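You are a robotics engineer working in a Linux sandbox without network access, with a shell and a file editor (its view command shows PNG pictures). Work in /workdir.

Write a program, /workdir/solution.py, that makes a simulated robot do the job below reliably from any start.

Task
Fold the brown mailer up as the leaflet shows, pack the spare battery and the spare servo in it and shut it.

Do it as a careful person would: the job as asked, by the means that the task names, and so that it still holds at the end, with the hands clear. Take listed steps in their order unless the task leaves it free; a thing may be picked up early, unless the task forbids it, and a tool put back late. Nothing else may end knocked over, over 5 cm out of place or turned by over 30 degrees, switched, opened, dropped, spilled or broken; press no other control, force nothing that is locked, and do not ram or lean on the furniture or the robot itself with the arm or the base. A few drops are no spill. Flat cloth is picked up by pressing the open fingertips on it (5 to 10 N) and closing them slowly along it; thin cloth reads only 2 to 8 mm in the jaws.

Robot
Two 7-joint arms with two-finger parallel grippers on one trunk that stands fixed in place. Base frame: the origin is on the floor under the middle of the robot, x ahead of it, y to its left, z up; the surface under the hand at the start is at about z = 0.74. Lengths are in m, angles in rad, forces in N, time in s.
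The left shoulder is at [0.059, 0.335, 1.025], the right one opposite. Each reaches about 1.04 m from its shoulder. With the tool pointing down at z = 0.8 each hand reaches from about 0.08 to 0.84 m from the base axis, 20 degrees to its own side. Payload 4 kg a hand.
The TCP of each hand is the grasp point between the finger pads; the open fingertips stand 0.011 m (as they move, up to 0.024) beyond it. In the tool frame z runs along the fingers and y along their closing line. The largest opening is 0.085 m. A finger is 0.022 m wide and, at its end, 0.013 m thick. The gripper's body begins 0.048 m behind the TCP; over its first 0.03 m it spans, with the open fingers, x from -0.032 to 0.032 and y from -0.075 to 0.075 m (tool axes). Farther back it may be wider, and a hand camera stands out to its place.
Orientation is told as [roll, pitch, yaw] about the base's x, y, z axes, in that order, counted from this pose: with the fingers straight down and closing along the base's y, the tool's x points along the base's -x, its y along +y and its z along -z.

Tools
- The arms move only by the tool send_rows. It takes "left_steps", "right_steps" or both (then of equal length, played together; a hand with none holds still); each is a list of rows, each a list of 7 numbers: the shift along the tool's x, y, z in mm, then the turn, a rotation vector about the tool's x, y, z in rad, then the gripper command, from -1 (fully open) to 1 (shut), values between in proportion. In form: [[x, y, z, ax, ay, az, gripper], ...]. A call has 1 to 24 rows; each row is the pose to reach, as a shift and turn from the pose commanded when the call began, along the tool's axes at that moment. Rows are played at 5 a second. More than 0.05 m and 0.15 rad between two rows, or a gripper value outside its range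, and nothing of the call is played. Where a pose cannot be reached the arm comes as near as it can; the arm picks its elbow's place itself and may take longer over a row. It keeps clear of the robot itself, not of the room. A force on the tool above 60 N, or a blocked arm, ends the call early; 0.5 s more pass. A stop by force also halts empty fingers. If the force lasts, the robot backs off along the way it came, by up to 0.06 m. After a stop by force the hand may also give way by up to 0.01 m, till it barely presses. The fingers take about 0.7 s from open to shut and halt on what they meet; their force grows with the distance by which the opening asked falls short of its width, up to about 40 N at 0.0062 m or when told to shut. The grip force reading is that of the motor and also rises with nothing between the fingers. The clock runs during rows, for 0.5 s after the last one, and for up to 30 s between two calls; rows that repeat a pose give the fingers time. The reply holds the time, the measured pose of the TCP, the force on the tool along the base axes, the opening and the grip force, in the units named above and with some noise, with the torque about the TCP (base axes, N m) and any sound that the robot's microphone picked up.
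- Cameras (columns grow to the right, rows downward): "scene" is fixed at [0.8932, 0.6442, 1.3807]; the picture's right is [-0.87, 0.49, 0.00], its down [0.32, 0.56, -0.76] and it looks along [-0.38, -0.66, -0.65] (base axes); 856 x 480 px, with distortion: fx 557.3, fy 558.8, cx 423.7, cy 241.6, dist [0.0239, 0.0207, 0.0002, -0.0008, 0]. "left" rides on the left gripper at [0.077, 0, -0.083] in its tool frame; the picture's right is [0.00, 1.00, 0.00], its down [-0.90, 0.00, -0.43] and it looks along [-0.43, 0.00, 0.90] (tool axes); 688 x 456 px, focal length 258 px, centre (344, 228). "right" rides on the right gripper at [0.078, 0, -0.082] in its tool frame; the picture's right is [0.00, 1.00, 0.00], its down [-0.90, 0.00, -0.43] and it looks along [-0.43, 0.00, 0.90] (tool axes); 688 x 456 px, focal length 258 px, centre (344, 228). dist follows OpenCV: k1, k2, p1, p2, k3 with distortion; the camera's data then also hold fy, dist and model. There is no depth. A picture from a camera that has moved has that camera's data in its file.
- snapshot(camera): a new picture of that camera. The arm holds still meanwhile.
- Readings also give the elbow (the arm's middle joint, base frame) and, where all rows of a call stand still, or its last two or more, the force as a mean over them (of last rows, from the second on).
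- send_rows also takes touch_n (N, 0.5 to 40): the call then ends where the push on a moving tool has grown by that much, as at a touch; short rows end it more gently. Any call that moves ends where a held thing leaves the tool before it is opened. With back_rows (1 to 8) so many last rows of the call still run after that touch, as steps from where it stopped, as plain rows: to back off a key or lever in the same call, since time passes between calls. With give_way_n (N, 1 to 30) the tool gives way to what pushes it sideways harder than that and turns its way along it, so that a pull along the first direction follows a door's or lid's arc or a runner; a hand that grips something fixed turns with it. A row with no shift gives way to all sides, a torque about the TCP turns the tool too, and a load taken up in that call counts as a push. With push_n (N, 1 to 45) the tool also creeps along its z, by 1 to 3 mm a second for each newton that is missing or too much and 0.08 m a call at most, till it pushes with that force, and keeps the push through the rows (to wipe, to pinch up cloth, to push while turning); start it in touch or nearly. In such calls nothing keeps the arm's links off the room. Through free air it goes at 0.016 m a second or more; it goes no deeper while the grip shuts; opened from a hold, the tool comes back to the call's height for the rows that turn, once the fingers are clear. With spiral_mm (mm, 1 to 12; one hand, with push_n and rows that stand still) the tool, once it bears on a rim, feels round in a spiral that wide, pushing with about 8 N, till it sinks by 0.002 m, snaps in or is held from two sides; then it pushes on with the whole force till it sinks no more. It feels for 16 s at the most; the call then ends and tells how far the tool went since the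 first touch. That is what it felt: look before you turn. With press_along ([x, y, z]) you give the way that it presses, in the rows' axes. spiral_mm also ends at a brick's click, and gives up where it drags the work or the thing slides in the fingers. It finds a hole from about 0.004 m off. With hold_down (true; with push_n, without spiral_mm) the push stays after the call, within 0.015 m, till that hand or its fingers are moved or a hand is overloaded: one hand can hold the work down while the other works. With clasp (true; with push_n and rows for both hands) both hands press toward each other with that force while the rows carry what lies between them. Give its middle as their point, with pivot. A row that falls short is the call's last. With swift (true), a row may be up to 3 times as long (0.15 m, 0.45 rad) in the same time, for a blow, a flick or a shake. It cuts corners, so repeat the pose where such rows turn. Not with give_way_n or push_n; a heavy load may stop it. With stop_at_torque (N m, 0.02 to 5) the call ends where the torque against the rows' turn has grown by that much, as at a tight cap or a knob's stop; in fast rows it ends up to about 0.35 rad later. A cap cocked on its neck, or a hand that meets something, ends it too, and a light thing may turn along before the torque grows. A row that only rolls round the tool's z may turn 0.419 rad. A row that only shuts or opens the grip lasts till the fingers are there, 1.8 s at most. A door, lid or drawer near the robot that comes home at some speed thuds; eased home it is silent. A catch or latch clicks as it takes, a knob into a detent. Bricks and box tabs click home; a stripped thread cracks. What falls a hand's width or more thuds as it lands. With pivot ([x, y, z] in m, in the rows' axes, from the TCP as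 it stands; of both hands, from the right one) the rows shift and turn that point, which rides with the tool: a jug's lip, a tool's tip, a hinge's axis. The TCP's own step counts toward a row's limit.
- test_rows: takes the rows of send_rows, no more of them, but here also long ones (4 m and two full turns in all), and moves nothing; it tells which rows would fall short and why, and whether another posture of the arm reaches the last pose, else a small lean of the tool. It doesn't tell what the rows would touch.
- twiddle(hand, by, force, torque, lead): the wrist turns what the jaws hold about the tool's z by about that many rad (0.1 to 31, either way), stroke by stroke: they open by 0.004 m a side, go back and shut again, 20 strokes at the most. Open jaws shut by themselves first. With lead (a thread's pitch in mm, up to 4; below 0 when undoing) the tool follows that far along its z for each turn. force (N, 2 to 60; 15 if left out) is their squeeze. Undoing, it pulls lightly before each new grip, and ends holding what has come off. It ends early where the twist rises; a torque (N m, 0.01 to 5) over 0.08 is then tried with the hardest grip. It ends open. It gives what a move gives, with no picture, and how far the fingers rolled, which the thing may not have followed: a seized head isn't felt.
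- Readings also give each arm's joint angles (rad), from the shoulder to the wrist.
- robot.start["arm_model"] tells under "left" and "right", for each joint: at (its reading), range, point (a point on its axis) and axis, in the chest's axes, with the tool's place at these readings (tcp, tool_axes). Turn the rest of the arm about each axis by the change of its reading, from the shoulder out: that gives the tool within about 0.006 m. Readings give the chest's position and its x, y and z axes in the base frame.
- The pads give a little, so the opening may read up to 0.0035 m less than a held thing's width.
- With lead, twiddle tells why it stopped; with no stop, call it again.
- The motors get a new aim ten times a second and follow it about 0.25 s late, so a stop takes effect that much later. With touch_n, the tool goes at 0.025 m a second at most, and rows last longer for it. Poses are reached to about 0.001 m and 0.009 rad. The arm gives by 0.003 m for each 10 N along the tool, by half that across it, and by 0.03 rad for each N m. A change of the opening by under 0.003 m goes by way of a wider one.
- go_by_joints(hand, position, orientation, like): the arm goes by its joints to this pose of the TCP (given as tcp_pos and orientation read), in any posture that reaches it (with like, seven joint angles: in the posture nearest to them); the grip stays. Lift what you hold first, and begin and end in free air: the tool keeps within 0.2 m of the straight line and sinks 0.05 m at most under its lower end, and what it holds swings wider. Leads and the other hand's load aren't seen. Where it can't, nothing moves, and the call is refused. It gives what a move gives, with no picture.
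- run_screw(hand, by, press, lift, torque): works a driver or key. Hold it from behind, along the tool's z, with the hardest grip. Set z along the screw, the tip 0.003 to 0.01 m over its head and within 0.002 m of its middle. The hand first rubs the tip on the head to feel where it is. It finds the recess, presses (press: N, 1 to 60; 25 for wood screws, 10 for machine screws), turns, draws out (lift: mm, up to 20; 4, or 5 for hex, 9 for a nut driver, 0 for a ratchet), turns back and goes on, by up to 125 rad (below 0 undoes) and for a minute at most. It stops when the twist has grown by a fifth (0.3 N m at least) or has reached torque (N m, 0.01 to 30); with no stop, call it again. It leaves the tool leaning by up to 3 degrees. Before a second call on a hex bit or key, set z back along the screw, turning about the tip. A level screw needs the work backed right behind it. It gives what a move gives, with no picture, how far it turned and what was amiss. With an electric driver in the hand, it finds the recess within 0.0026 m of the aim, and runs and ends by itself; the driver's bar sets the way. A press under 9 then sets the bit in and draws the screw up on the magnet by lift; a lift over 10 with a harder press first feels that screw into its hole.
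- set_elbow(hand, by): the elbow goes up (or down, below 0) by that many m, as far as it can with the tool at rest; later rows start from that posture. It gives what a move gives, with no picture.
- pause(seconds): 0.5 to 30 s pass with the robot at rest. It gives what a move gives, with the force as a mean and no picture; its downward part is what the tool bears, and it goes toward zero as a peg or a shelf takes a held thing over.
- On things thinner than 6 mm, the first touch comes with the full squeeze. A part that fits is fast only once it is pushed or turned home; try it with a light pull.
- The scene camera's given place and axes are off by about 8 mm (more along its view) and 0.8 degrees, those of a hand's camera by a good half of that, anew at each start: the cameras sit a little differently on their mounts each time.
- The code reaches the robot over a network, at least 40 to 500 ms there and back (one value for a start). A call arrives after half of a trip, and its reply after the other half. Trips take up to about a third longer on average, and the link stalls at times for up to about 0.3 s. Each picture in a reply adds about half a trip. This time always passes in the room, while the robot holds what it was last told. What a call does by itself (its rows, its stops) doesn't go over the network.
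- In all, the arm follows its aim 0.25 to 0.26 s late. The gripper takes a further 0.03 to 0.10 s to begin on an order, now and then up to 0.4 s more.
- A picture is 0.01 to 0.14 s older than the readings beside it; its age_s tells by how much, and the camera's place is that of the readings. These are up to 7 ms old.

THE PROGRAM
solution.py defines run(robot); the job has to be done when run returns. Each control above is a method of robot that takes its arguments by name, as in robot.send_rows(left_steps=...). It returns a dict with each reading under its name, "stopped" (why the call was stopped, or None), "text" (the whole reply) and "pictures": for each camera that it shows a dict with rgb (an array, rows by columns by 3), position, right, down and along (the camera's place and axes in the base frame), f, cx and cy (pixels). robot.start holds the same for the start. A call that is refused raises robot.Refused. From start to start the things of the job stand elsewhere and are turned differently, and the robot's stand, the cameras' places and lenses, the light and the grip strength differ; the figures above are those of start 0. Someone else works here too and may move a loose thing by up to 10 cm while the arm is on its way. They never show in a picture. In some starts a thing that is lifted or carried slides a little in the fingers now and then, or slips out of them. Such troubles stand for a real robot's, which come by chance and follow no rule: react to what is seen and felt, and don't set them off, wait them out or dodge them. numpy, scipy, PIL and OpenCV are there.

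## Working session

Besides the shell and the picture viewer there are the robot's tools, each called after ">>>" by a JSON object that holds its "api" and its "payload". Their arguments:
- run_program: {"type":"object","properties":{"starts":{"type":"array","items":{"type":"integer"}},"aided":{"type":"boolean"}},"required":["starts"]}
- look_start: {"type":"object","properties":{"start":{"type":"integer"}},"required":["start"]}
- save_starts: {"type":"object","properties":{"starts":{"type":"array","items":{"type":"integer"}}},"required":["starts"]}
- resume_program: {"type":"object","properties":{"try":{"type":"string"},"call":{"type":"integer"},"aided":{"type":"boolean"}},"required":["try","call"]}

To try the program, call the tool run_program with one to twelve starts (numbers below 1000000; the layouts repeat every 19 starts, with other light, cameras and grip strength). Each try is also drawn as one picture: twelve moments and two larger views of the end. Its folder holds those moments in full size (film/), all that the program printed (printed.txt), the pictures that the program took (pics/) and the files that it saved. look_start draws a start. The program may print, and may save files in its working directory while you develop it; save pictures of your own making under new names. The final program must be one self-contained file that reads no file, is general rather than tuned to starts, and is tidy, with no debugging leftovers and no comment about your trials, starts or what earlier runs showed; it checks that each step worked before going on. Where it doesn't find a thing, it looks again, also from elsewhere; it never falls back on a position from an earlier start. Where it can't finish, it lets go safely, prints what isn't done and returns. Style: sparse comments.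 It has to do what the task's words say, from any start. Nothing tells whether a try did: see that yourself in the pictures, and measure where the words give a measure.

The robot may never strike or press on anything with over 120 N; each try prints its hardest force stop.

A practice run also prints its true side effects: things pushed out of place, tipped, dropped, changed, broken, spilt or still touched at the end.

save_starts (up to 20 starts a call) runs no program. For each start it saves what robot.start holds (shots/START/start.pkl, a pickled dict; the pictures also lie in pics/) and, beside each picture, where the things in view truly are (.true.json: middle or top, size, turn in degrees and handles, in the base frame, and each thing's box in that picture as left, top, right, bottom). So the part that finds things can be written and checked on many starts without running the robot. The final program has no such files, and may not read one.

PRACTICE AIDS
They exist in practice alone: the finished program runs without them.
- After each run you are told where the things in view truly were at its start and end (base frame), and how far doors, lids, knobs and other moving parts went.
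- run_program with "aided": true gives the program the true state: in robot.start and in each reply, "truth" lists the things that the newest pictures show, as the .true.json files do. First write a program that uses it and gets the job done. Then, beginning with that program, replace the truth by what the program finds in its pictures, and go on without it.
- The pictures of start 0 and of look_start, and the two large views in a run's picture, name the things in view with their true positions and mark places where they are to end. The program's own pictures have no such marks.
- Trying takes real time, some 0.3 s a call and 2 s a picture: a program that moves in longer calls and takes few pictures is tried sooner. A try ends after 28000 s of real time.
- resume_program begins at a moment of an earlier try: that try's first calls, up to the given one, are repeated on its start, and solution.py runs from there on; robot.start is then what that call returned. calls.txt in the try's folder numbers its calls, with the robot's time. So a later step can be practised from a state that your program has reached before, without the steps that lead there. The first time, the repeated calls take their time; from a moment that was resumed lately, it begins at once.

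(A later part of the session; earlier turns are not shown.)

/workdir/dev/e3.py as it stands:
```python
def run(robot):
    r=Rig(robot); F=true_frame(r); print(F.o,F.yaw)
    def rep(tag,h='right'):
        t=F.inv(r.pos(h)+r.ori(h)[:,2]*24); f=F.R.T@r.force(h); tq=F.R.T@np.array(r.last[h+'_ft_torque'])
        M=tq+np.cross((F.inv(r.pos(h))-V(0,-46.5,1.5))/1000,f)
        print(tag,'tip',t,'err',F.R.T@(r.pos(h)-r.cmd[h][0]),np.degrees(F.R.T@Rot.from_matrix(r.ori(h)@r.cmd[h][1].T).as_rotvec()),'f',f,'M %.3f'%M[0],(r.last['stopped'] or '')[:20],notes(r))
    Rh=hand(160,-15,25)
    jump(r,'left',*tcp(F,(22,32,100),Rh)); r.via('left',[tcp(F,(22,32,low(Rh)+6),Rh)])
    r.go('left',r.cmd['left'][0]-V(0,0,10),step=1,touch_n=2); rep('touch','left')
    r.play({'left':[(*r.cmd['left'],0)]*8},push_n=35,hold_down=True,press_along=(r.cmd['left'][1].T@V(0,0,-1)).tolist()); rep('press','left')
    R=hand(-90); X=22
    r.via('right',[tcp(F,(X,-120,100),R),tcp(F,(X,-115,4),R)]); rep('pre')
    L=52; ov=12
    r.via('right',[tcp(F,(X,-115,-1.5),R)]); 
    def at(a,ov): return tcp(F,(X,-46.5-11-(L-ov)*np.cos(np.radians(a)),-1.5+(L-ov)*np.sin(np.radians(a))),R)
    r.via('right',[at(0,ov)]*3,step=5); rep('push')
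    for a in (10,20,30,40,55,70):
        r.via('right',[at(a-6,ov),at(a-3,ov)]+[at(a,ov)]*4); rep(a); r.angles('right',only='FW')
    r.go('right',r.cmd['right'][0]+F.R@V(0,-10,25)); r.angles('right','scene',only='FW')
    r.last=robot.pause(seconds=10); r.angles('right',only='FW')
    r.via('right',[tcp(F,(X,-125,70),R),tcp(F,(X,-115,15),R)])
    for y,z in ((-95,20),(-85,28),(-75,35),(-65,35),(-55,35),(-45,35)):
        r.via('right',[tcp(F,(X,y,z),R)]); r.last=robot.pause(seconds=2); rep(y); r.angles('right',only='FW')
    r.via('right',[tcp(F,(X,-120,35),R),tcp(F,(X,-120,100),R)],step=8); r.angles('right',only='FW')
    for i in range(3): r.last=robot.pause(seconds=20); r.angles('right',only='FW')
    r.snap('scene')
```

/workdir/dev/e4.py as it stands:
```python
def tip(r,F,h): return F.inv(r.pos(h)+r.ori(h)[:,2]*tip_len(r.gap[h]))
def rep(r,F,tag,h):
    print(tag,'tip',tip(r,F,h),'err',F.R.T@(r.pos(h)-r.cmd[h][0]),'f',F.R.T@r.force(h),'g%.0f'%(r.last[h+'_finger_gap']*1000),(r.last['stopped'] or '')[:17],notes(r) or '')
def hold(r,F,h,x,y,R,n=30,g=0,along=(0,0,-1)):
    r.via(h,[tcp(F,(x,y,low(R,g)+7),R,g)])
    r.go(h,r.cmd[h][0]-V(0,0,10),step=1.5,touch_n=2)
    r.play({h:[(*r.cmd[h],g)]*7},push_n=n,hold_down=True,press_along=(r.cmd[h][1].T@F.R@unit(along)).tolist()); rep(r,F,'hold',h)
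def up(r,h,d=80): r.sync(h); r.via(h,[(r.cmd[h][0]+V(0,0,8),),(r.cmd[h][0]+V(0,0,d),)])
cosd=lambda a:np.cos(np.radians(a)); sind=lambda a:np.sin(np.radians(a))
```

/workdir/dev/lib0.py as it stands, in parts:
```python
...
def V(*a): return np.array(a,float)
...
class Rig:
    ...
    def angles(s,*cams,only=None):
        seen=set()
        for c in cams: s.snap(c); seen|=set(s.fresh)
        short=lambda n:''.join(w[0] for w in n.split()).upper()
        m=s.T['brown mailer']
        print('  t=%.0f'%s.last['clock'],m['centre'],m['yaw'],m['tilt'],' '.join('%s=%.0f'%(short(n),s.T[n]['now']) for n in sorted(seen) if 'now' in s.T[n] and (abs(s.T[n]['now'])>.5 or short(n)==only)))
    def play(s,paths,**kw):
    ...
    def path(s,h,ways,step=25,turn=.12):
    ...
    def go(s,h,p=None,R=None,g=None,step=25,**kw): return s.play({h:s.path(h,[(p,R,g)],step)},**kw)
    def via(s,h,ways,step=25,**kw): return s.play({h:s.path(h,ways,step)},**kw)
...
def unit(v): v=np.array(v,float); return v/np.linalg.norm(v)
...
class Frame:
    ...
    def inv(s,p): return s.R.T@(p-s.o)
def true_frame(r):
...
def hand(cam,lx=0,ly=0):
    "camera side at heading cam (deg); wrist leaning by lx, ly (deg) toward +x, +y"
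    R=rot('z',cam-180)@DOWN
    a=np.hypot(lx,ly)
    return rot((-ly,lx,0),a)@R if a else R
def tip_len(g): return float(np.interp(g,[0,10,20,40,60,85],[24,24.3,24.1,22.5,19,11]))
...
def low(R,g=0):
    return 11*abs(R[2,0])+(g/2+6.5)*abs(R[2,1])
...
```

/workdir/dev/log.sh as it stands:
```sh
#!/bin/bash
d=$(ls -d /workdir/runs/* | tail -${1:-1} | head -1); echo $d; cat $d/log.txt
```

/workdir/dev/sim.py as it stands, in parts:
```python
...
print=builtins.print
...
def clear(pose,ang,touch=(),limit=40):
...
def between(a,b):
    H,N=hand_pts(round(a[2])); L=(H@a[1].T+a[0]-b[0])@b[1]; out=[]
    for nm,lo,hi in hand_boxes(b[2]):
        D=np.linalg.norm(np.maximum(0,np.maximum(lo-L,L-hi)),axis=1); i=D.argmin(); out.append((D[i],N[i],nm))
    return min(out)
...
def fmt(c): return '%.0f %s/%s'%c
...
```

```bash
cd /workdir
cat > dev/lib1.py <<'E'
X,Y,Z=np.eye(3)
def put(tip,R,g=0,at=(0,0)):
    "mailer-frame pose with the point `at` of the fingertip plane on tip"
    return np.array(tip,float)-R@V(at[0],at[1],tip_len(g)),R,g
def world(F,poses): return [(F.p(p),F.R@R,g) for p,R,g in poses]
def rise(pose,*d): return (pose[0]+V(*d),*pose[1:])
def heading(R):
    "camera heading and lean rotation of a hand orientation"
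    lean=Rot.align_vectors([-R[:,2]],[V(0,0,1)])[0]; x=lean.inv().apply(R[:,0])
    return np.degrees(np.arctan2(x[1],x[0])),lean.as_rotvec()
TIP=np.array([(a*x,b*y,z) for x,y,z in ((11,6.5,0),(7.5,13,-6)) for a in (1,-1) for b in (1,-1)])
def bulge(R,d): return float((TIP@R.T@d).max())
def against(hinge,out,up,a,L,s,R):
    "shut fingers on the outer side of a flap at angle a, their end s from its free edge"
    u=out*cosd(a)+up*sind(a); n=out*sind(a)-up*cosd(a); edge=hinge+L*u+1.5*n
    k=np.cross(out,up); z=unit(R[:,2]-k*(R[:,2]@k)); m=np.cross(z,k)
    if z@n>0: return put(edge+s*z+m*bulge(R,-m),R)
    return put(edge-s*u+n*bulge(R,-n),R)
class Bot(Rig):
    def q(s,h): return np.array(s.last[h+'_joint angles'])
    def glide(s,h,p,R,g,top=None,spin=0):
        p0,R0=s.cmd[h]; g0=s.gap[h]
        a0,l0=heading(R0); a1,l1=heading(R); da=(a1-a0+180)%360-180+360*spin
        top=max(p0[2],p[2]) if top is None else max(top,p0[2],p[2])
        A=V(*p0[:2],top); B=V(*p[:2],top)
        n=int(max(1,np.ceil(np.linalg.norm(B-A)/45),np.ceil(np.hypot(np.radians(da),np.linalg.norm(l1-l0))/.135)))
        out=[(p0+(A-p0)*k,R0,g0) for k in np.linspace(0,1,int(np.ceil((top-p0[2])/45))+1)[1:]]
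        out+=[(A+(B-A)*k,Rot.from_rotvec(l0+(l1-l0)*k).as_matrix()@hand(a0+da*k),g0+(g-g0)*k) for k in np.linspace(0,1,n+1)[1:]]
        return out+[(B+(p-B)*k,R,g) for k in np.linspace(0,1,int(np.ceil((top-p[2])/35))+1)[1:]]
    def route(s,h,P,top=None):
        side=1 if h=='left' else -1; sh=V(59,335*side,0)
        def j7(p,R):
            w=p-R[:,2]*311-sh; return (np.degrees(np.arctan2(w[1],w[0]))-heading(R)[0])*side
        now=np.degrees(s.q(h)[6]); a=j7(*s.cmd[h]); a+=360*round((now-a)/360); b=(j7(*P[:2])+180)%360-180
        a0,a1=heading(s.cmd[h][1])[0],heading(P[1])[0]; da=(a1-a0+180)%360-180
        spin=int(round((-(b-a)*side-da)/360))
        return s.glide(h,*P,top,spin),b
    def reach(s,top=None,**goal):
        R={h:s.route(h,P,top) for h,P in goal.items()}
        s.play({h:v[0] for h,v in R.items()})
        for h in goal: print('  reach',h,np.degrees(s.q(h)).round(),'j7 guess %.0f'%R[h][1])
def press(r,F,h,x,y,R,n=35,g=0,z=3,along=(0,0,-1),top=None,**other):
    P=put((x,y,low(R,g)+z+2),R,g)
    r.reach(top,**{h:world(F,[rise(P,0,0,12)])[0]},**other); r.via(h,world(F,[rise(P,0,0,3),P]))
    r.play({h:[(*r.cmd[h],g)]*8},push_n=n,hold_down=True,press_along=(r.cmd[h][1].T@F.R@unit(along)).tolist()); rep(r,F,'hold',h)
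def look(r,*c):
    r.angles(*c); return true_frame(r)
def pry(r,F,h,hinge,out,L,R,ov,amax=55,top=None):
    hinge=V(*hinge,0); e=abs(R[:,0]@out)*11+abs(R[:,1]@out)*6.5
    at=lambda a,rad,z: put(hinge+rad*(out*cosd(a)+Z*sind(a))+out*e+Z*z,R)
    r.reach(top,**{h:world(F,[at(0,L+6,14)])[0]})
    r.via(h,world(F,[at(0,L+6,4),at(0,L+5,.8),at(0,L+4,.8),at(0,L+1,.6),at(0,L-1,.3),at(0,L-3,-1),at(0,L-ov/2,-1.2),at(0,L-ov,-1.2),at(0,L-ov,-1.2)])); rep(r,F,'push',h)
    r.via(h,world(F,[at(a,L-ov,-1.2) for a in [1,2.5,*np.arange(5,amax+1,4),amax,amax]])); rep(r,F,'lifted',h)
    r.via(h,world(F,[at(amax,L-ov/2,0),at(amax,L+2,0),at(amax-5,L+10,0)]))
E
cat > dev/e8.py <<'E'
def back_path(R,T,amax,x=0):
    out=[]
    for a in [0,1.5,3,*np.arange(6,amax,4.5),amax,amax]:
        lid=min(a,6); tk=T+min(a,5); u=lambda b:Y*cosd(b)+Z*sind(b)
        hinge=V(x,46.5,1.5)+53.1*u(a)+89.5*u(a+lid)
        out.append(against(hinge,Y,Z,a+lid+tk,47,np.interp(a,[0,20],[14,24]),R))
    return out
def run(robot):
    r=Bot(robot); F=true_frame(r)
    R=hand(180)
    press(r,F,'right',10,15,hand(180,10,-10),30,top=900,left=world(F,[put((0,260,120),R)])[0])
    pry(r,F,'left',(0,189.1),Y,47,R,10)
    r.go('left',r.cmd['left'][0]+F.R@V(0,20,30)); F=look(r,'left','right')
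    up(r,'right',30)
    R=hand(-90,0,15)
    P=back_path(R,r.T['tuck flap']['now'],142)
    press(r,F,'right',160,0,hand(90,20,0),25,top=830,left=world(F,[rise(P[0],0,12,40)])[0])
    r.via('left',world(F,[rise(P[0],0,12,0),rise(P[0],0,4,0)])); rep(r,F,'start','left')
    for k in range(0,len(P),9):
        r.via('left',world(F,P[k:k+9])); rep(r,F,'fold','left'); r.angles('left')
    r.via('left',world(F,P[::-1][:18])); r.angles('left')
    r.go('left',r.cmd['left'][0]+F.R@V(0,20,40)); r.angles('left','scene')
E
cat dev/lib0.py dev/e4.py dev/lib1.py dev/e8.py > solution.py
cat > tmp/t.py <<'E'
import sys; sys.path.insert(0,'dev')
from sim import *
exec(open('dev/lib1.py').read()); exec(open('dev/e8.py').read())
R=hand(-90,0,15); P=back_path(R,25,142)
H=put((160,0,5),hand(90,20,0))
for a,p in zip([0,1.5,3,*np.arange(6,142,4.5),142,142],P):
    ang=dict(back=a,lid=min(a,6),tuck=25+min(a,5))
    print(a,p[0]+R[:,2]*24,fmt(clear(p,ang)),fmt(clear(p,ang,('tuck',))),'|',fmt(clear(H,ang)),fmt(between(p,H)))
E
python3 tmp/t.py
```

```text
0 [  0.  218.1   9.3] -1 pad/tuck 23 knuckle/tuck | 28 knuckle/table 159 vision/vision
1.5 [  0.  216.2  18. ] -1 pad/tuck 20 pad/lid | 28 knuckle/table 158 link/cam
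3 [  0.  213.7  26.5] -1 pad/tuck 20 pad/lid | 28 knuckle/table 154 link/cam
6.0 [  0.  207.8  42.4] -1 back/tuck 20 knuckle/tuck | 28 knuckle/table 149 link/cam
10.5 [  0.  202.4  53.9] -1 back/tuck 18 knuckle/tuck | 28 knuckle/table 145 link/cam
15.0 [  0.  195.9  65. ] -1 back/tuck 16 knuckle/tuck | 28 knuckle/table 142 link/cam
19.5 [  0.  188.4  75.5] -1 back/tuck 14 knuckle/tuck | 28 knuckle/table 139 link/cam
24.0 [  0.  180.5  87.5] -1 pad/tuck 14 knuckle/tuck | 28 knuckle/table 138 link/cam
28.5 [  0.  171.7  99. ] -1 pad/tuck 14 knuckle/tuck | 28 knuckle/table 131 link/vision
33.0 [  0.  162.  109.8] -1 back/tuck 14 knuckle/tuck | 28 knuckle/table 124 link/vision
37.5 [  0.  151.5 119.7] 0 back/tuck 14 knuckle/tuck | 28 knuckle/table 118 link/vision
42.0 [  0.  162.8 123.4] 0 pad/tuck 15 knuckle/tuck | 28 knuckle/table 124 link/vision
46.5 [  0.  152.8 132.2] -0 pad/tuck 16 knuckle/tuck | 28 knuckle/table 119 link/vision
51.0 [  0.  142.1 140.2] -0 pad/tuck 17 knuckle/tuck | 28 knuckle/table 115 link/vision
55.5 [  0.  130.7 147.2] -0 pad/tuck 19 knuckle/tuck | 28 knuckle/table 112 link/vision
60.0 [  0.  118.8 153.4] -0 pad/tuck 21 knuckle/tuck | 28 knuckle/table 110 link/vision
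64.5 [  0.  106.3 158.5] -0 pad/tuck 22 knuckle/tuck | 28 knuckle/table 109 link/vision
69.0 [  0.   93.4 162.6] -0 pad/tuck 24 pad/lid | 28 knuckle/table 109 link/vision
73.5 [  0.   80.2 165.6] -0 pad/tuck 24 pad/lid | 28 knuckle/table 109 link/vision
78.0 [  0.   66.7 167.5] -0 pad/tuck 23 pad/lid | 28 knuckle/table 108 link/vision
82.5 [  0.   53.1 168.4] -0 pad/tuck 22 pad/lid | 28 knuckle/table 107 link/link
87.0 [  0.   39.5 168. ] 0 pad/tuck 20 pad/lid | 26 link/wing_r 104 link/link
91.5 [  0.   25.9 166.6] -0 pad/tuck 19 pad/lid | 18 link/wing_r 100 link/link
96.0 [  0.   12.5 164. ] 0 pad/tuck 18 pad/lid | 10 link/wing_r 95 link/link
100.5 [  0.   -0.6 160.3] 0 pad/tuck 16 pad/lid | 3 link/wing_r 89 link/link
105.0 [  0.  -13.4 155.5] -0 pad/tuck 15 pad/lid | 1 link/wing_r 85 link/link
109.5 [  0.  -25.8 149.6] 0 pad/tuck 14 pad/lid | 0 link/wing_r 80 link/link
114.0 [  0.  -37.6 142.8] 0 pad/tuck 13 pad/lid | 1 link/wing_r 76 link/link
118.5 [  0.  -48.8 135. ] 0 pad/tuck 12 pad/lid | 2 link/wing_r 71 link/link
123.0 [  0.  -59.3 126.3] -0 pad/tuck 11 pad/lid | 2 link/wing_r 66 link/link
127.5 [  0.  -69.  116.8] 0 pad/tuck 11 pad/lid | 4 link/wing_r 63 link/link
132.0 [  0.  -77.6 107.7] -0 pad/tuck 11 pad/lid | 12 link/wing_r 63 link/link
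136.5 [  0.  -85.4  98.4] 0 pad/tuck 11 pad/lid | 20 link/wing_r 63 link/link
141.0 [  0.  -92.6  88.6] 0 pad/tuck 11 pad/lid | 27 link/wing_r 65 link/link
142 [  0.  -94.1  86.4] -0 pad/tuck 11 pad/lid | 28 knuckle/table 65 link/link
142 [  0.  -94.1  86.4] -0 pad/tuck 11 pad/lid | 28 knuckle/table 65 link/link
```

```bash
cd /workdir; sed -i 's/m=np.cross(z,k)/m=np.cross(k,z)/' dev/lib1.py; sed -i "s/160,0,hand(90,20,0)/168,0,hand(90,28,0)/" dev/e8.py; sed -i "s/put((160,0,5),hand(90,20,0))/put((168,0,5),hand(90,28,0))/" tmp/t.py; python3 tmp/t.py | awk 'NR<8||NR%5==0'; cat dev/lib0.py dev/e4.py dev/lib1.py dev/e8.py > solution.py
```

```text
0 [  0.  239.3   3.6] 1 pad/tuck 23 knuckle/tuck | 20 link/table 191 link/cam
1.5 [  0.  237.4  12.3] 0 pad/tuck 22 knuckle/tuck | 20 link/table 188 link/cam
3 [  0.  235.   20.9] 0 pad/tuck 21 knuckle/tuck | 20 link/table 185 link/cam
6.0 [  0.  229.   36.7] 0 pad/tuck 20 knuckle/tuck | 20 link/table 180 link/cam
10.5 [  0.  223.6  48.2] 1 pad/tuck 18 knuckle/tuck | 20 link/table 176 link/cam
15.0 [  0.  217.2  59.3] 0 pad/tuck 16 knuckle/tuck | 20 link/table 173 link/cam
19.5 [  0.  209.7  69.9] 1 pad/tuck 14 knuckle/tuck | 20 link/table 169 link/cam
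33.0 [  0.  183.2 104.1] 0 pad/tuck 14 knuckle/tuck | 20 link/table 163 link/vision
55.5 [  0.  130.7 147.2] -0 pad/tuck 19 knuckle/tuck | 20 link/table 143 link/vision
78.0 [  0.   66.7 167.5] -0 pad/tuck 23 pad/lid | 20 link/table 126 link/link
100.5 [  0.   -0.6 160.3] 0 pad/tuck 16 pad/lid | 18 link/wing_r 107 link/link
123.0 [  0.  -59.3 126.3] -0 pad/tuck 11 pad/lid | 17 link/wing_r 89 link/link
142 [  0.  -94.1  86.4] -0 pad/tuck 11 pad/lid | 20 link/table 81 link/link
```

>>> {"api": "run_program", "payload": {"starts": [10], "aided": true}}

```text
start 10: the program ran to its end; ended at 58 s after 30 calls; force stops 0; side effects: mailer right inner is still touched; picture: runs/018_start10/film.png
truly, at the start (base frame, m): brown mailer middle [0.308, 0.11, 0.741], turned -86.0 degrees; spare battery middle [0.344, -0.134, 0.748], turned 128.0 degrees; brown mailer inside top [0.312, 0.11, 0.743], turned -86.0 degrees; spare servo middle [0.422, -0.116, 0.749], turned 81.0 degrees; brown mailer left lid wing middle [0.447, 0.205, 0.741], turned to 0.0 degrees (shut 90.0, open 0.0); brown mailer tuck flap middle [0.52, 0.123, 0.741], turned to -0.0 degrees (shut 90.0, open 0.0); brown mailer lid middle [0.452, 0.119, 0.741], turned to -0.0 degrees (shut 90.0, open 0.0); brown mailer left back ear middle [0.373, 0.209, 0.741], turned to 0.0 degrees (shut 90.0, open 0.0); brown mailer back wall middle [0.381, 0.115, 0.741], turned to -0.0 degrees (shut 90.0, open 0.0); brown mailer right lid wing middle [0.458, 0.033, 0.741], turned to 0.0 degrees (shut 90.0, open 0.0); mailer leaflet middle [0.759, 0.074, 0.873], turned -84.0 degrees; brown mailer right inner wall middle [0.318, -0.054, 0.741], turned to -0.0 degrees (shut 90.0, open 0.0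); brown mailer right back ear middle [0.385, 0.02, 0.741], turned to 0.0 degrees (shut 90.0, open 0.0); brown mailer right wall top middle [0.316, -0.025, 0.741], turned to -0.0 degrees (shut 90.0, open 0.0); brown mailer left outer wall middle [0.301, 0.215, 0.741], turned to -0.0 degrees (shut 90.0, open 0.0); brown mailer right outer wall middle [0.315, 0.005, 0.741], turned to -0.0 degrees (shut 90.0, open 0.0)
truly, at the end (base frame, m): brown mailer middle [0.308, 0.11, 0.742], turned -86.0 degrees; spare battery middle [0.344, -0.134, 0.748], turned 128.0 degrees; brown mailer inside top [0.312, 0.11, 0.743], turned -86.0 degrees; spare servo middle [0.422, -0.116, 0.749], turned 81.0 degrees; brown mailer right inner wall middle [0.318, -0.053, 0.741], turned to 0.1 degrees (shut 90.0, open 0.0); brown mailer right wall top middle [0.316, -0.024, 0.741], turned to -0.1 degrees (shut 90.0, open 0.0); brown mailer right outer wall middle [0.314, 0.005, 0.741], turned to -0.0 degrees (shut 90.0, open 0.0); brown mailer right front ear middle [0.243, 0.011, 0.742], turned to 0.0 degrees (shut 90.0, open 0.0); brown mailer right back ear middle [0.385, 0.02, 0.742], turned to 0.0 degrees (shut 90.0, open 0.0); brown mailer right lid wing middle [0.458, 0.034, 0.742], turned to 0.0 degrees (shut 90.0, open 0.0); brown mailer front wall middle [0.235, 0.105, 0.742], turned to 0.0 degrees (shut 90.0, open 0.0); brown mailer back wall middle [0.381, 0.115, 0.742], turned to 0.0 degrees (shut 90.0, open 0.0); brown mailer lid middle [0.452, 0.119, 0.742], turned to -0.0 degrees (shut 90.0, open 0.0); brown mailer left lid wing middle [0.446, 0.205, 0.742], turned to -0.0 degrees (shut 90.0, open 0.0); brown mailer tuck flap middle [0.519, 0.124, 0.742], turned to -0.1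 degrees (shut 90.0, open 0.0); brown mailer left back ear middle [0.373, 0.209, 0.742], turned to 0.0 degrees (shut 90.0, open 0.0)
truly, parts that move: brown mailer left lid wing turns from 90 (shut) to 0 (open) degrees: 0 at the start, 0 to 0 on the way, -0 at the end; brown mailer tuck flap turns from 90 (shut) to 0 (open) degrees: -0 at the start, -0.1 to -0 on the way, -0.1 at the end; brown mailer lid turns from 90 (shut) to 0 (open) degrees: -0 at the start, -0 to -0 on the way, -0 at the end; brown mailer left back ear turns from 90 (shut) to 0 (open) degrees: 0 at the start, 0 to 0 on the way, 0 at the end; brown mailer back wall turns from 90 (shut) to 0 (open) degrees: -0 at the start, -0 to 0.1 on the way, 0 at the end; brown mailer right lid wing turns from 90 (shut) to 0 (open) degrees: 0 at the start, 0 to 0 on the way, 0 at the end; brown mailer right inner wall turns from 90 (shut) to 0 (open) degrees: -0 at the start, -0 to 0.1 on the way, 0.1 at the end; brown mailer right back ear turns from 90 (shut) to 0 (open) degrees: 0 at the start, 0 to 0 on the way, 0 at the end
```

```bash
cd /workdir; dev/log.sh
```

```text
/workdir/runs/018_start10
  reach right [ 55.  39.  -8. 110.  25.  19.  10.] j7 guess 33
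  reach left [  27.   40.   10.   79.   -7.   61. -110.] j7 guess -116
hold tip [ 9.7 16.2  4.2] err [0. 0. 0.] f [ 6.9 -5.6 28.8] g0  
  reach left [  27.   48.    9.   87.   -9.   46. -109.] j7 guess -116
push tip [  0.2 235.9   2.6] err [0.1 3.1 3.8] f [0.3 2.6 6.2] g0  
lifted tip [  0.3 215.8  28.9] err [ 0.3 -1.  -0.2] f [ 0.6 -0.  -0.4] g0  
  t=24 [0.308, 0.11, 0.741] -86.0 0 
  reach right [ -5.  47. -39. 134. -13.  -3.  -5.] j7 guess -20
  reach left [ -3.  69. -56.  63.  43.  82. 131.] j7 guess 157
hold tip [169.   -1.2   4.1] err [0. 0. 0.] f [ 2.5 -2.5 24.1] g0  
start tip [  0.2 254.4   2.4] err [ 0.2  6.8 19. ] f [-5.   2.4 32. ] g0  
fold tip [ -0.5 209.   80.2] err [-0.5  0.4  0. ] f [ 0.6 -0.  -0.4] g0  
  t=42 [0.308, 0.11, 0.742] -86.0 0 
fold tip [  0.9 104.8 157.9] err [ 1.  -0.2 -0.1] f [-0.1 -0.5  0.9] g0  
  t=45 [0.308, 0.11, 0.742] -86.0 0 
fold tip [  0.9 -13.4 157.9] err [0.9 0.  1.1] f [-0.3  0.3  0.2] g0  
  t=48 [0.308, 0.11, 0.742] -86.0 0 
fold tip [ -0.3 -90.6  95.7] err [-0.3 -0.5  0.2] f [ 0.6 -0.9 -0.9] g0  
  t=51 [0.308, 0.11, 0.742] -86.0 0 
  t=55 [0.308, 0.11, 0.742] -86.0 0 
  t=57 [0.308, 0.11, 0.742] -86.0 0 
```

```bash
cd /workdir; python3 - <<'E'
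s=open('dev/lib1.py').read()
a=s.index("    r.via(h,world(F,[at(0,L+6,4)"); b=s.index("    r.via(h,world(F,[at(a,L-ov,-1.2)")
s=s[:a]+"""    r.via(h,world(F,[at(0,L+7,4),at(0,L+7,0),at(0,L+7,-1.2),at(0,L+6,-1.2)])); rep(r,F,'down',h)
    r.via(h,world(F,[at(0,L+d,-1.2) for d in (3,0,-3,-ov*.7,-ov,-ov)])); rep(r,F,'push',h)
"""+s[b:]
open('dev/lib1.py','w').write(s)
s=open('dev/e8.py').read()
s=s.replace("""    up(r,'right',30)
""","""    if r.T['tuck flap']['now']<10:
        pry(r,F,'left',(0,189.1),Y,47,hand(90),10)
        r.go('left',r.cmd['left'][0]+F.R@V(0,20,30)); F=look(r,'left','right')
    if r.T['tuck flap']['now']<10: return
    up(r,'right',30)
""")
open('dev/e8.py','w').write(s)
E
cat dev/lib0.py dev/e4.py dev/lib1.py dev/e8.py > solution.py
```

```text
(no output)
```

>>> {"api": "run_program", "payload": {"starts": [10], "aided": true}}

```text
start 10: the program ran to its end; ended at 40 s after 20 calls; force stops 1, the hardest at 60 N; side effects: mailer is still touched; picture: runs/019_start10/film.png
truly, at the start (base frame, m): brown mailer middle [0.308, 0.11, 0.741], turned -86.0 degrees; spare battery middle [0.344, -0.134, 0.748], turned 128.0 degrees; brown mailer inside top [0.312, 0.11, 0.743], turned -86.0 degrees; spare servo middle [0.422, -0.116, 0.749], turned 81.0 degrees; brown mailer left lid wing middle [0.447, 0.205, 0.741], turned to 0.0 degrees (shut 90.0, open 0.0); brown mailer tuck flap middle [0.52, 0.123, 0.741], turned to -0.0 degrees (shut 90.0, open 0.0); brown mailer lid middle [0.452, 0.119, 0.741], turned to -0.0 degrees (shut 90.0, open 0.0); brown mailer left back ear middle [0.373, 0.209, 0.741], turned to 0.0 degrees (shut 90.0, open 0.0); brown mailer back wall middle [0.381, 0.115, 0.741],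 turned to -0.0 degrees (shut 90.0, open 0.0); brown mailer right lid wing middle [0.458, 0.033, 0.741], turned to 0.0 degrees (shut 90.0, open 0.0); mailer leaflet middle [0.759, 0.074, 0.873], turned -84.0 degrees; brown mailer right inner wall middle [0.318, -0.054, 0.741], turned to -0.0 degrees (shut 90.0, open 0.0); brown mailer right back ear middle [0.385, 0.02, 0.741], turned to 0.0 degrees (shut 90.0, open 0.0); brown mailer right wall top middle [0.316, -0.025, 0.741], turned to -0.0 degrees (shut 90.0, open 0.0); brown mailer left outer wall middle [0.301, 0.215, 0.741], turned to -0.0 degrees (shut 90.0, open 0.0); brown mailer right outer wall middle [0.315, 0.005, 0.741], turned to -0.0 degrees (shut 90.0, open 0.0)
truly, at the end (base frame, m): brown mailer middle [0.299, 0.111, 0.741], turned -87.0 degrees; spare battery middle [0.344, -0.134, 0.748], turned 128.0 degrees; brown mailer inside top [0.303, 0.112, 0.743], turned -87.0 degrees; spare servo middle [0.422, -0.116, 0.749], turned 81.0 degrees; brown mailer back wall middle [0.372, 0.116, 0.742], turned to 0.1 degrees (shut 90.0, open 0.0); brown mailer front wall middle [0.227, 0.107, 0.742], turned to 0.3 degrees (shut 90.0, open 0.0); brown mailer right outer wall middle [0.305, 0.007, 0.742], turned to 0.6 degrees (shut 90.0, open 0.0); brown mailer right back ear middle [0.376, 0.021, 0.742], turned to 0.6 degrees (shut 90.0, open 0.0); brown mailer tuck flap middle [0.511, 0.124, 0.742], turned to 0.8 degrees (shut 90.0, open 0.0); brown mailer left outer wall middle [0.293, 0.216, 0.742], turned to 0.2 degrees (shut 90.0, open 0.0); brown mailer right front ear middle [0.233, 0.013, 0.742], turned to 0.0 degrees (shut 90.0, open 0.0); brown mailer left back ear middle [0.365, 0.21, 0.742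], turned to 0.6 degrees (shut 90.0, open 0.0); brown mailer right wall top middle [0.307, -0.023, 0.742], turned to 0.0 degrees (shut 90.0, open 0.0); brown mailer lid middle [0.443, 0.12, 0.742], turned to -0.1 degrees (shut 90.0, open 0.0); brown mailer left front ear middle [0.222, 0.202, 0.742], turned to 0.0 degrees (shut 90.0, open 0.0); brown mailer right lid wing middle [0.448, 0.034, 0.742], turned to 0.0 degrees (shut 90.0, open 0.0)
truly, parts that move: brown mailer left lid wing turns from 90 (shut) to 0 (open) degrees: 0 at the start, 0 to 0 on the way, -0 at the end; brown mailer tuck flap turns from 90 (shut) to 0 (open) degrees: -0 at the start, -0.1 to 0.8 on the way, 0.8 at the end; brown mailer lid turns from 90 (shut) to 0 (open) degrees: -0 at the start, -0.1 to 0.4 on the way, -0.1 at the end; brown mailer left back ear turns from 90 (shut) to 0 (open) degrees: 0 at the start, 0 to 0.6 on the way, 0.6 at the end; brown mailer back wall turns from 90 (shut) to 0 (open) degrees: -0 at the start, -0 to 0.3 on the way, 0.1 at the end; brown mailer right lid wing turns from 90 (shut) to 0 (open) degrees: 0 at the start, 0 to 0 on the way, 0 at the end; brown mailer right inner wall turns from 90 (shut) to 0 (open) degrees: -0 at the start, -0 to -0 on the way, -0 at the end; brown mailer right back ear turns from 90 (shut) to 0 (open) degrees: 0 at the start, 0 to 0.6 on the way, 0.6 at the end
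```

```bash
cd /workdir; dev/log.sh
```

```text
/workdir/runs/019_start10
  reach right [ 55.  39.  -8. 110.  24.  19.  11.] j7 guess 33
  reach left [  27.   40.   10.   79.   -7.   62. -110.] j7 guess -116
hold tip [ 9.8 15.8  4.1] err [0. 0. 0.] f [ 8.  -7.2 29.7] g0  
  reach left [  27.   48.    9.   87.   -9.   46. -109.] j7 guess -116
down tip [ -0.6 248.8  -0.1] err [-0.6  0.2  1.1] f [-0.1 -0.5  1.9] g0  
push tip [ -0.1 235.5   2.6] err [-0.1  2.7  3.8] f [0.2 2.6 5.6] g0  
lifted tip [  0.4 216.8  29.3] err [0.4 0.  0.2] f [ 0.4 -0.4  1. ] g0  
  t=25 [0.308, 0.111, 0.741] -86.0 0 
  reach left [ 15.  49. -12.  85.  13.  47. -36.] j7 guess -26
down tip [ -0.3 254.4  -0.1] err [-0.2  1.2  1.1] f [0.  0.6 2.5] g0  
push tip [ -1.4 246.6   1.8] err [-1.3  9.   3. ] f [-1.5 13.2  0.6] g0  
lifted tip [ -2.1 238.4  31.1] err [0. 0. 0.] f [-0.3  0.5  0.6] g0 stopped in row 15 ['stops so far: 1, the hardest at 60 N', 'stopped in row 15 (right hand): the force on the tool passed its limit at 60 N (the readings are from after the stop); the commanded pose is now the measured one']
  t=39 [0.299, 0.111, 0.741] -87.0 0 LBE=1 RBE=1 ROW=1 TF=1
```

```bash
cd /workdir; cat runs/019_start10/calls.txt | tail -9; ls runs/019_start10/film runs/019_start10/pics
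```

```text
12 25.4 s snapshot
13 29.1 s send_rows
14 30.6 s send_rows
15 32.6 s send_rows
16 36.2 s send_rows
17 37.5 s send_rows
18 38.8 s send_rows
19 39.0 s snapshot
20 39.4 s snapshot
runs/019_start10/film:
00_0s.png
01_6s.png
02_6s.png
03_11s.png
04_16s.png
05_16s.png
06_23s.png
07_23s.png
08_29s.png
09_36s.png
10_36s.png
11_40s.png

runs/019_start10/pics:
000_left.json
000_left.png
000_right.json
000_right.png
000_scene.json
000_scene.png
015_left.json
015_left.png
016_right.json
016_right.png
025_left.json
025_left.png
026_right.json
026_right.png
```

View /workdir/runs/019_start10/film.png

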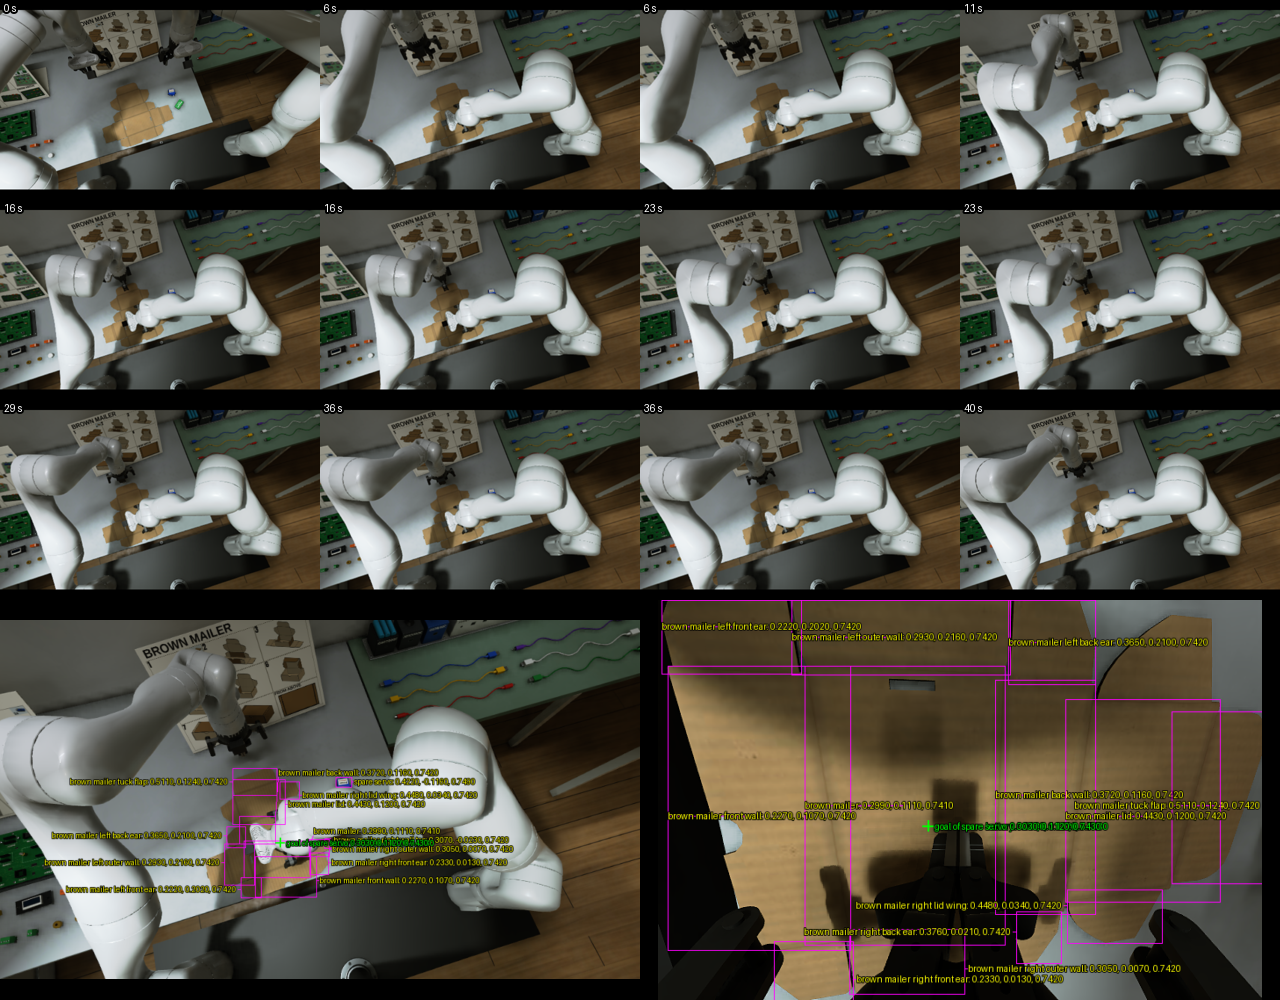

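```bash
cd /workdir; python3 - <<'E'
s=open('dev/lib1.py').read()
a=s.index("    r.via(h,world(F,[at(0,L+7,4)"); b=s.index("    r.via(h,world(F,[at(amax,L-ov/2,0)")
s=s[:a]+"""    r.via(h,world(F,[at(0,L+7,4),at(0,L+7,0),at(0,L+6,-1.5),at(0,L+3,-2),at(0,L,-2.5),at(0,L-3,-3.3),at(0,L-ov*.7,-4),at(0,L-ov,-4.5),at(0,L-ov,-4.5)])); rep(r,F,'push',h)
    r.via(h,world(F,[at(a,L-ov,-4.5+min(a,30)/10) for a in [2,4,6,*np.arange(9,amax+1,4),amax,amax]])); rep(r,F,'lifted',h)
"""+s[b:]
open('dev/lib1.py','w').write(s)
s=open('dev/e8.py').read()
a=s.index("    R=hand(180)\n"); b=s.index("    if r.T['tuck flap']['now']<10: return")
s=s[:a]+"""    R=hand(-90)
    press(r,F,'right',38,162,hand(130,33,-12),30,top=900,left=world(F,[put((-30,260,120),R)])[0])
    pry(r,F,'left',(-10,189.1),Y,47,R,9)
    r.go('left',r.cmd['left'][0]+F.R@V(0,20,30)); F=look(r,'left','right')
"""+s[b:]
open('dev/e8.py','w').write(s)
E
cat > tmp/t.py <<'E'
import sys; sys.path.insert(0,'dev')
from sim import *
exec(open('dev/lib1.py').read())
for cam in (-90,90,130,180,30):
  H=put((38,162,7),hand(cam,33,-12))
  print(cam,[fmt(between(put((-10,y,z),hand(-90)),H)) for y,z in((247,0),(227,38))],fmt(clear(H,dict(tuck=55))))
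E
python3 tmp/t.py
```

```text
-90 ['6 cam/link', '26 body/body'] 9 link/table
90 ['6 cam/link', '22 link/cam'] 9 link/table
130 ['13 base/cam', '0 link/cam'] 16 pad/tuck
180 ['5 link/link', '4 link/link'] 16 back/tuck
30 ['6 link/link', '0 link/link'] 13 link/table
```

```bash
cd /workdir; cat > tmp/t.py <<'E'
import sys; sys.path.insert(0,'dev')
from sim import *
exec(open('dev/lib1.py').read())
out=[]
for wc in (-90,90,-120,-60):
 for cam in (-90,-60,-30,30,90,130,180,230):
  for lean in ((35,0),(30,-20),(15,-30),(0,-30),(20,-40),(40,-20)):
   H=put((30,155,7),hand(cam,*lean))
   c=min([between(put((-15,y,z),hand(wc)),H) for y,z in((247,0),(227,38))]+[clear(H,dict(tuck=55))])
   out.append((c,wc,cam,lean))
for wc in (-90,90,-120,-60):
  for o in sorted([o for o in out if o[1]==wc],reverse=True)[:5]: print(fmt(o[0]),o[1:])
E
python3 tmp/t.py
```

```text
25 back/tuck (-90, -30, (30, -20))
24 pad/tuck (-90, -60, (15, -30))
21 knuckle/lid (-90, -30, (15, -30))
20 knuckle/table (-90, -60, (30, -20))
18 link/body (-90, -30, (35, 0))
25 pad/tuck (90, -90, (0, -30))
25 back/tuck (90, -30, (30, -20))
24 pad/tuck (90, -60, (15, -30))
24 knuckle/lid (90, -60, (0, -30))
23 knuckle/lid (90, 230, (0, -30))
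25 pad/tuck (-120, -90, (0, -30))
24 pad/tuck (-120, -60, (15, -30))
22 knuckle/table (-120, -90, (15, -30))
21 link/body (-120, -30, (30, -20))
20 knuckle/table (-120, -60, (30, -20))
23 cam/body (-60, -60, (15, -30))
20 knuckle/table (-60, -60, (30, -20))
18 cam/body (-60, -30, (30, -20))
13 cam/base (-60, -90, (15, -30))
13 cam/base (-60, -90, (0, -30))
```

```bash
cd /workdir; sed -i "s/38,162,hand(130,33,-12)/25,155,hand(-62,15,-30)/; s/(-10,189.1)/(-15,189.1)/" dev/e8.py; cat dev/lib0.py dev/e4.py dev/lib1.py dev/e8.py > solution.py
```

```text
(no output)
```

>>> {"api": "run_program", "payload": {"starts": [10], "aided": true}}

```text
start 10: the program ran to its end; ended at 51 s after 29 calls; force stops 0; side effects: mailer right inner is still touched; picture: runs/020_start10/film.png
truly, at the start (base frame, m): brown mailer middle [0.308, 0.11, 0.741], turned -86.0 degrees; spare battery middle [0.344, -0.134, 0.748], turned 128.0 degrees; brown mailer inside top [0.312, 0.11, 0.743], turned -86.0 degrees; spare servo middle [0.422, -0.116, 0.749], turned 81.0 degrees; brown mailer left lid wing middle [0.447, 0.205, 0.741], turned to 0.0 degrees (shut 90.0, open 0.0); brown mailer tuck flap middle [0.52, 0.123, 0.741], turned to -0.0 degrees (shut 90.0, open 0.0); brown mailer lid middle [0.452, 0.119, 0.741], turned to -0.0 degrees (shut 90.0, open 0.0); brown mailer left back ear middle [0.373, 0.209, 0.741], turned to 0.0 degrees (shut 90.0, open 0.0); brown mailer back wall middle [0.381, 0.115, 0.741], turned to -0.0 degrees (shut 90.0, open 0.0); brown mailer right lid wing middle [0.458, 0.033, 0.741], turned to 0.0 degrees (shut 90.0, open 0.0); mailer leaflet middle [0.759, 0.074, 0.873], turned -84.0 degrees; brown mailer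 right inner wall middle [0.318, -0.054, 0.741], turned to -0.0 degrees (shut 90.0, open 0.0); brown mailer right back ear middle [0.385, 0.02, 0.741], turned to 0.0 degrees (shut 90.0, open 0.0); brown mailer right wall top middle [0.316, -0.025, 0.741], turned to -0.0 degrees (shut 90.0, open 0.0); brown mailer left outer wall middle [0.301, 0.215, 0.741], turned to -0.0 degrees (shut 90.0, open 0.0); brown mailer right outer wall middle [0.315, 0.005, 0.741], turned to -0.0 degrees (shut 90.0, open 0.0)
truly, at the end (base frame, m): brown mailer middle [0.305, 0.107, 0.742], turned -85.0 degrees; spare battery middle [0.344, -0.134, 0.748], turned 128.0 degrees; brown mailer inside top [0.309, 0.107, 0.743], turned -85.0 degrees; spare servo middle [0.422, -0.116, 0.749], turned 81.0 degrees; brown mailer right inner wall middle [0.321, -0.056, 0.741], turned to 0.3 degrees (shut 90.0, open 0.0); brown mailer right wall top middle [0.318, -0.027, 0.741], turned to -0.3 degrees (shut 90.0, open 0.0); brown mailer tuck flap middle [0.382, 0.115, 0.902], turned to 22.6 degrees (shut 90.0, open 0.0); brown mailer right outer wall middle [0.315, 0.003, 0.742], turned to -0.0 degrees (shut 90.0, open 0.0); brown mailer right back ear middle [0.369, 0.018, 0.765], turned to -0.0 degrees (shut 90.0, open 0.0); brown mailer right front ear middle [0.243, 0.006, 0.742], turned to 0.3 degrees (shut 90.0, open 0.0); brown mailer right lid wing middle [0.386, 0.029, 0.836], turned to 0.6 degrees (shut 90.0, open 0.0); brown mailer lid middle [0.378, 0.114, 0.835], turned to 8.5 degrees (shut 90.0, open 0.0); brown mailer left lid wing middle [0.37, 0.2, 0.835], turned to 0.1 degrees (shut 90.0, open 0.0); brown mailer back wall middle [0.36, 0.112, 0.767], turned to 70.1 degrees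 (shut 90.0, open 0.0); brown mailer front wall middle [0.233, 0.1, 0.742], turned to 0.0 degrees (shut 90.0, open 0.0); brown mailer left back ear middle [0.351, 0.207, 0.765], turned to -0.0 degrees (shut 90.0, open 0.0)
truly, parts that move: brown mailer left lid wing turns from 90 (shut) to 0 (open) degrees: 0 at the start, 0 to 0.1 on the way, 0.1 at the end; brown mailer tuck flap turns from 90 (shut) to 0 (open) degrees: -0 at the start, -0 to 48.7 on the way, 22.6 at the end; brown mailer lid turns from 90 (shut) to 0 (open) degrees: -0 at the start, -0 to 21.6 on the way, 8.5 at the end; brown mailer left back ear turns from 90 (shut) to 0 (open) degrees: 0 at the start, 0 to 0 on the way, -0 at the end; brown mailer back wall turns from 90 (shut) to 0 (open) degrees: -0 at the start, -0 to 134.1 on the way, 70.1 at the end; brown mailer right lid wing turns from 90 (shut) to 0 (open) degrees: 0 at the start, 0 to 0.6 on the way, 0.6 at the end; brown mailer right inner wall turns from 90 (shut) to 0 (open) degrees: -0 at the start, -0 to 0.4 on the way, 0.3 at the end; brown mailer right back ear turns from 90 (shut) to 0 (open) degrees: 0 at the start, 0 to 0.3 on the way, -0 at the end
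```

```bash
cd /workdir; dev/log.sh
```

```text
/workdir/runs/020_start10
  reach right [ 82.  50.  42. 115.  61. -17.  87.] j7 guess 158
  reach left [ -5.  47. -45.  80.  34.  67. 132.] j7 guess 157
hold tip [ 25.6 156.    8.4] err [0. 0. 0.] f [ 5.4 -7.3 30.5] g0  
  reach left [ -1.  55. -39.  86.  40.  54. 126.] j7 guess 155
push tip [-14.7 247.4  -0.1] err [0.2 8.8 4.4] f [ 0.6 12.8  3.4] g0  
lifted tip [-17.2 229.6  35.3] err [-2.2  7.3  5.7] f [-0.8 10.7  6.5] g0  
  t=19 [0.307, 0.108, 0.742] -85.0 0 RLW=1 TF=21
  reach right [ -5.  46. -38. 133.  -5.   0. -11.] j7 guess -18
  reach left [  0.  62. -43.  65.  30.  77. 136.] j7 guess 156
hold tip [167.8   1.3   4.1] err [0. 0. 0.] f [-0.5 -2.4 24.4] g0  
start tip [  0.  245.8   2.8] err [0.1 1.1 2.2] f [-0.5  3.1  3.9] g0  
fold tip [ -0.3 195.8  91.8] err [-0.2 -0.1  0.1] f [-0.7  1.3  0. ] g0  
  t=35 [0.305, 0.107, 0.742] -85.0 0 BW=17 L=14 RLW=1 TF=39
fold tip [  0.2  93.6 162.2] err [ 0.2 -1.9 -0.1] f [0.1 1.3 1.3] g0  
  t=38 [0.305, 0.107, 0.742] -85.0 0 BW=57 L=22 RLW=1 TF=30
fold tip [ -0.6 -24.7 151.3] err [-0.6 -0.7  0.1] f [ 0.1  0.2 -0.3] g0  
  t=41 [0.305, 0.107, 0.741] -85.0 0 BW=99 L=19 RLW=1 TF=29
fold tip [ -0.4 -94.4  87.1] err [-0.3 -0.7 -0.1] f [-1.   0.2  0.1] g0  
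  t=44 [0.305, 0.107, 0.741] -85.0 0 BW=134 L=17 RLW=1 TF=25
  t=49 [0.305, 0.107, 0.742] -85.0 0 BW=72 L=9 RLW=1 TF=23
  t=50 [0.305, 0.107, 0.742] -85.0 0 BW=70 L=8 RLW=1 TF=23
```

```bash
cd /workdir; tail -8 runs/020_start10/calls.txt; cat > dev/e9.py <<'E'
def back_pose(R,a,lid,tk,s,x=0):
    u=lambda b:Y*cosd(b)+Z*sind(b)
    return against(V(x,46.5,1.5)+53.1*u(a)+89.5*u(a+lid),Y,Z,a+lid+tk,47,s,R)
def run(robot):
    r=Bot(robot); F=look(r,'left','scene')
    R=hand(-90,0,15)
    P=lambda a:back_pose(R,a,np.interp(a,[70,134],[8,17]),24,26)
    for amax,dwell,st in ((134,8,4.5),(134,0,1.5),(143,0,4.5),(150,0,4.5),(156,0,4.5)):
        r.via('left',world(F,[P(a) for a in [*np.arange(66,amax,7),amax,amax]]))
        if dwell: robot.pause(seconds=dwell)
        r.angles('left')
        r.via('left',world(F,[P(a) for a in [*np.arange(amax,100,-7),*np.arange(100,64,-st)]])); r.angles('left')
E
cat dev/lib0.py dev/e4.py dev/lib1.py dev/e9.py > solution.py
```

```text
22 41.4 s snapshot
23 44.0 s send_rows
24 44.3 s snapshot
25 48.7 s send_rows
26 48.9 s snapshot
27 50.4 s send_rows
28 50.6 s snapshot
29 51.0 s snapshot
```

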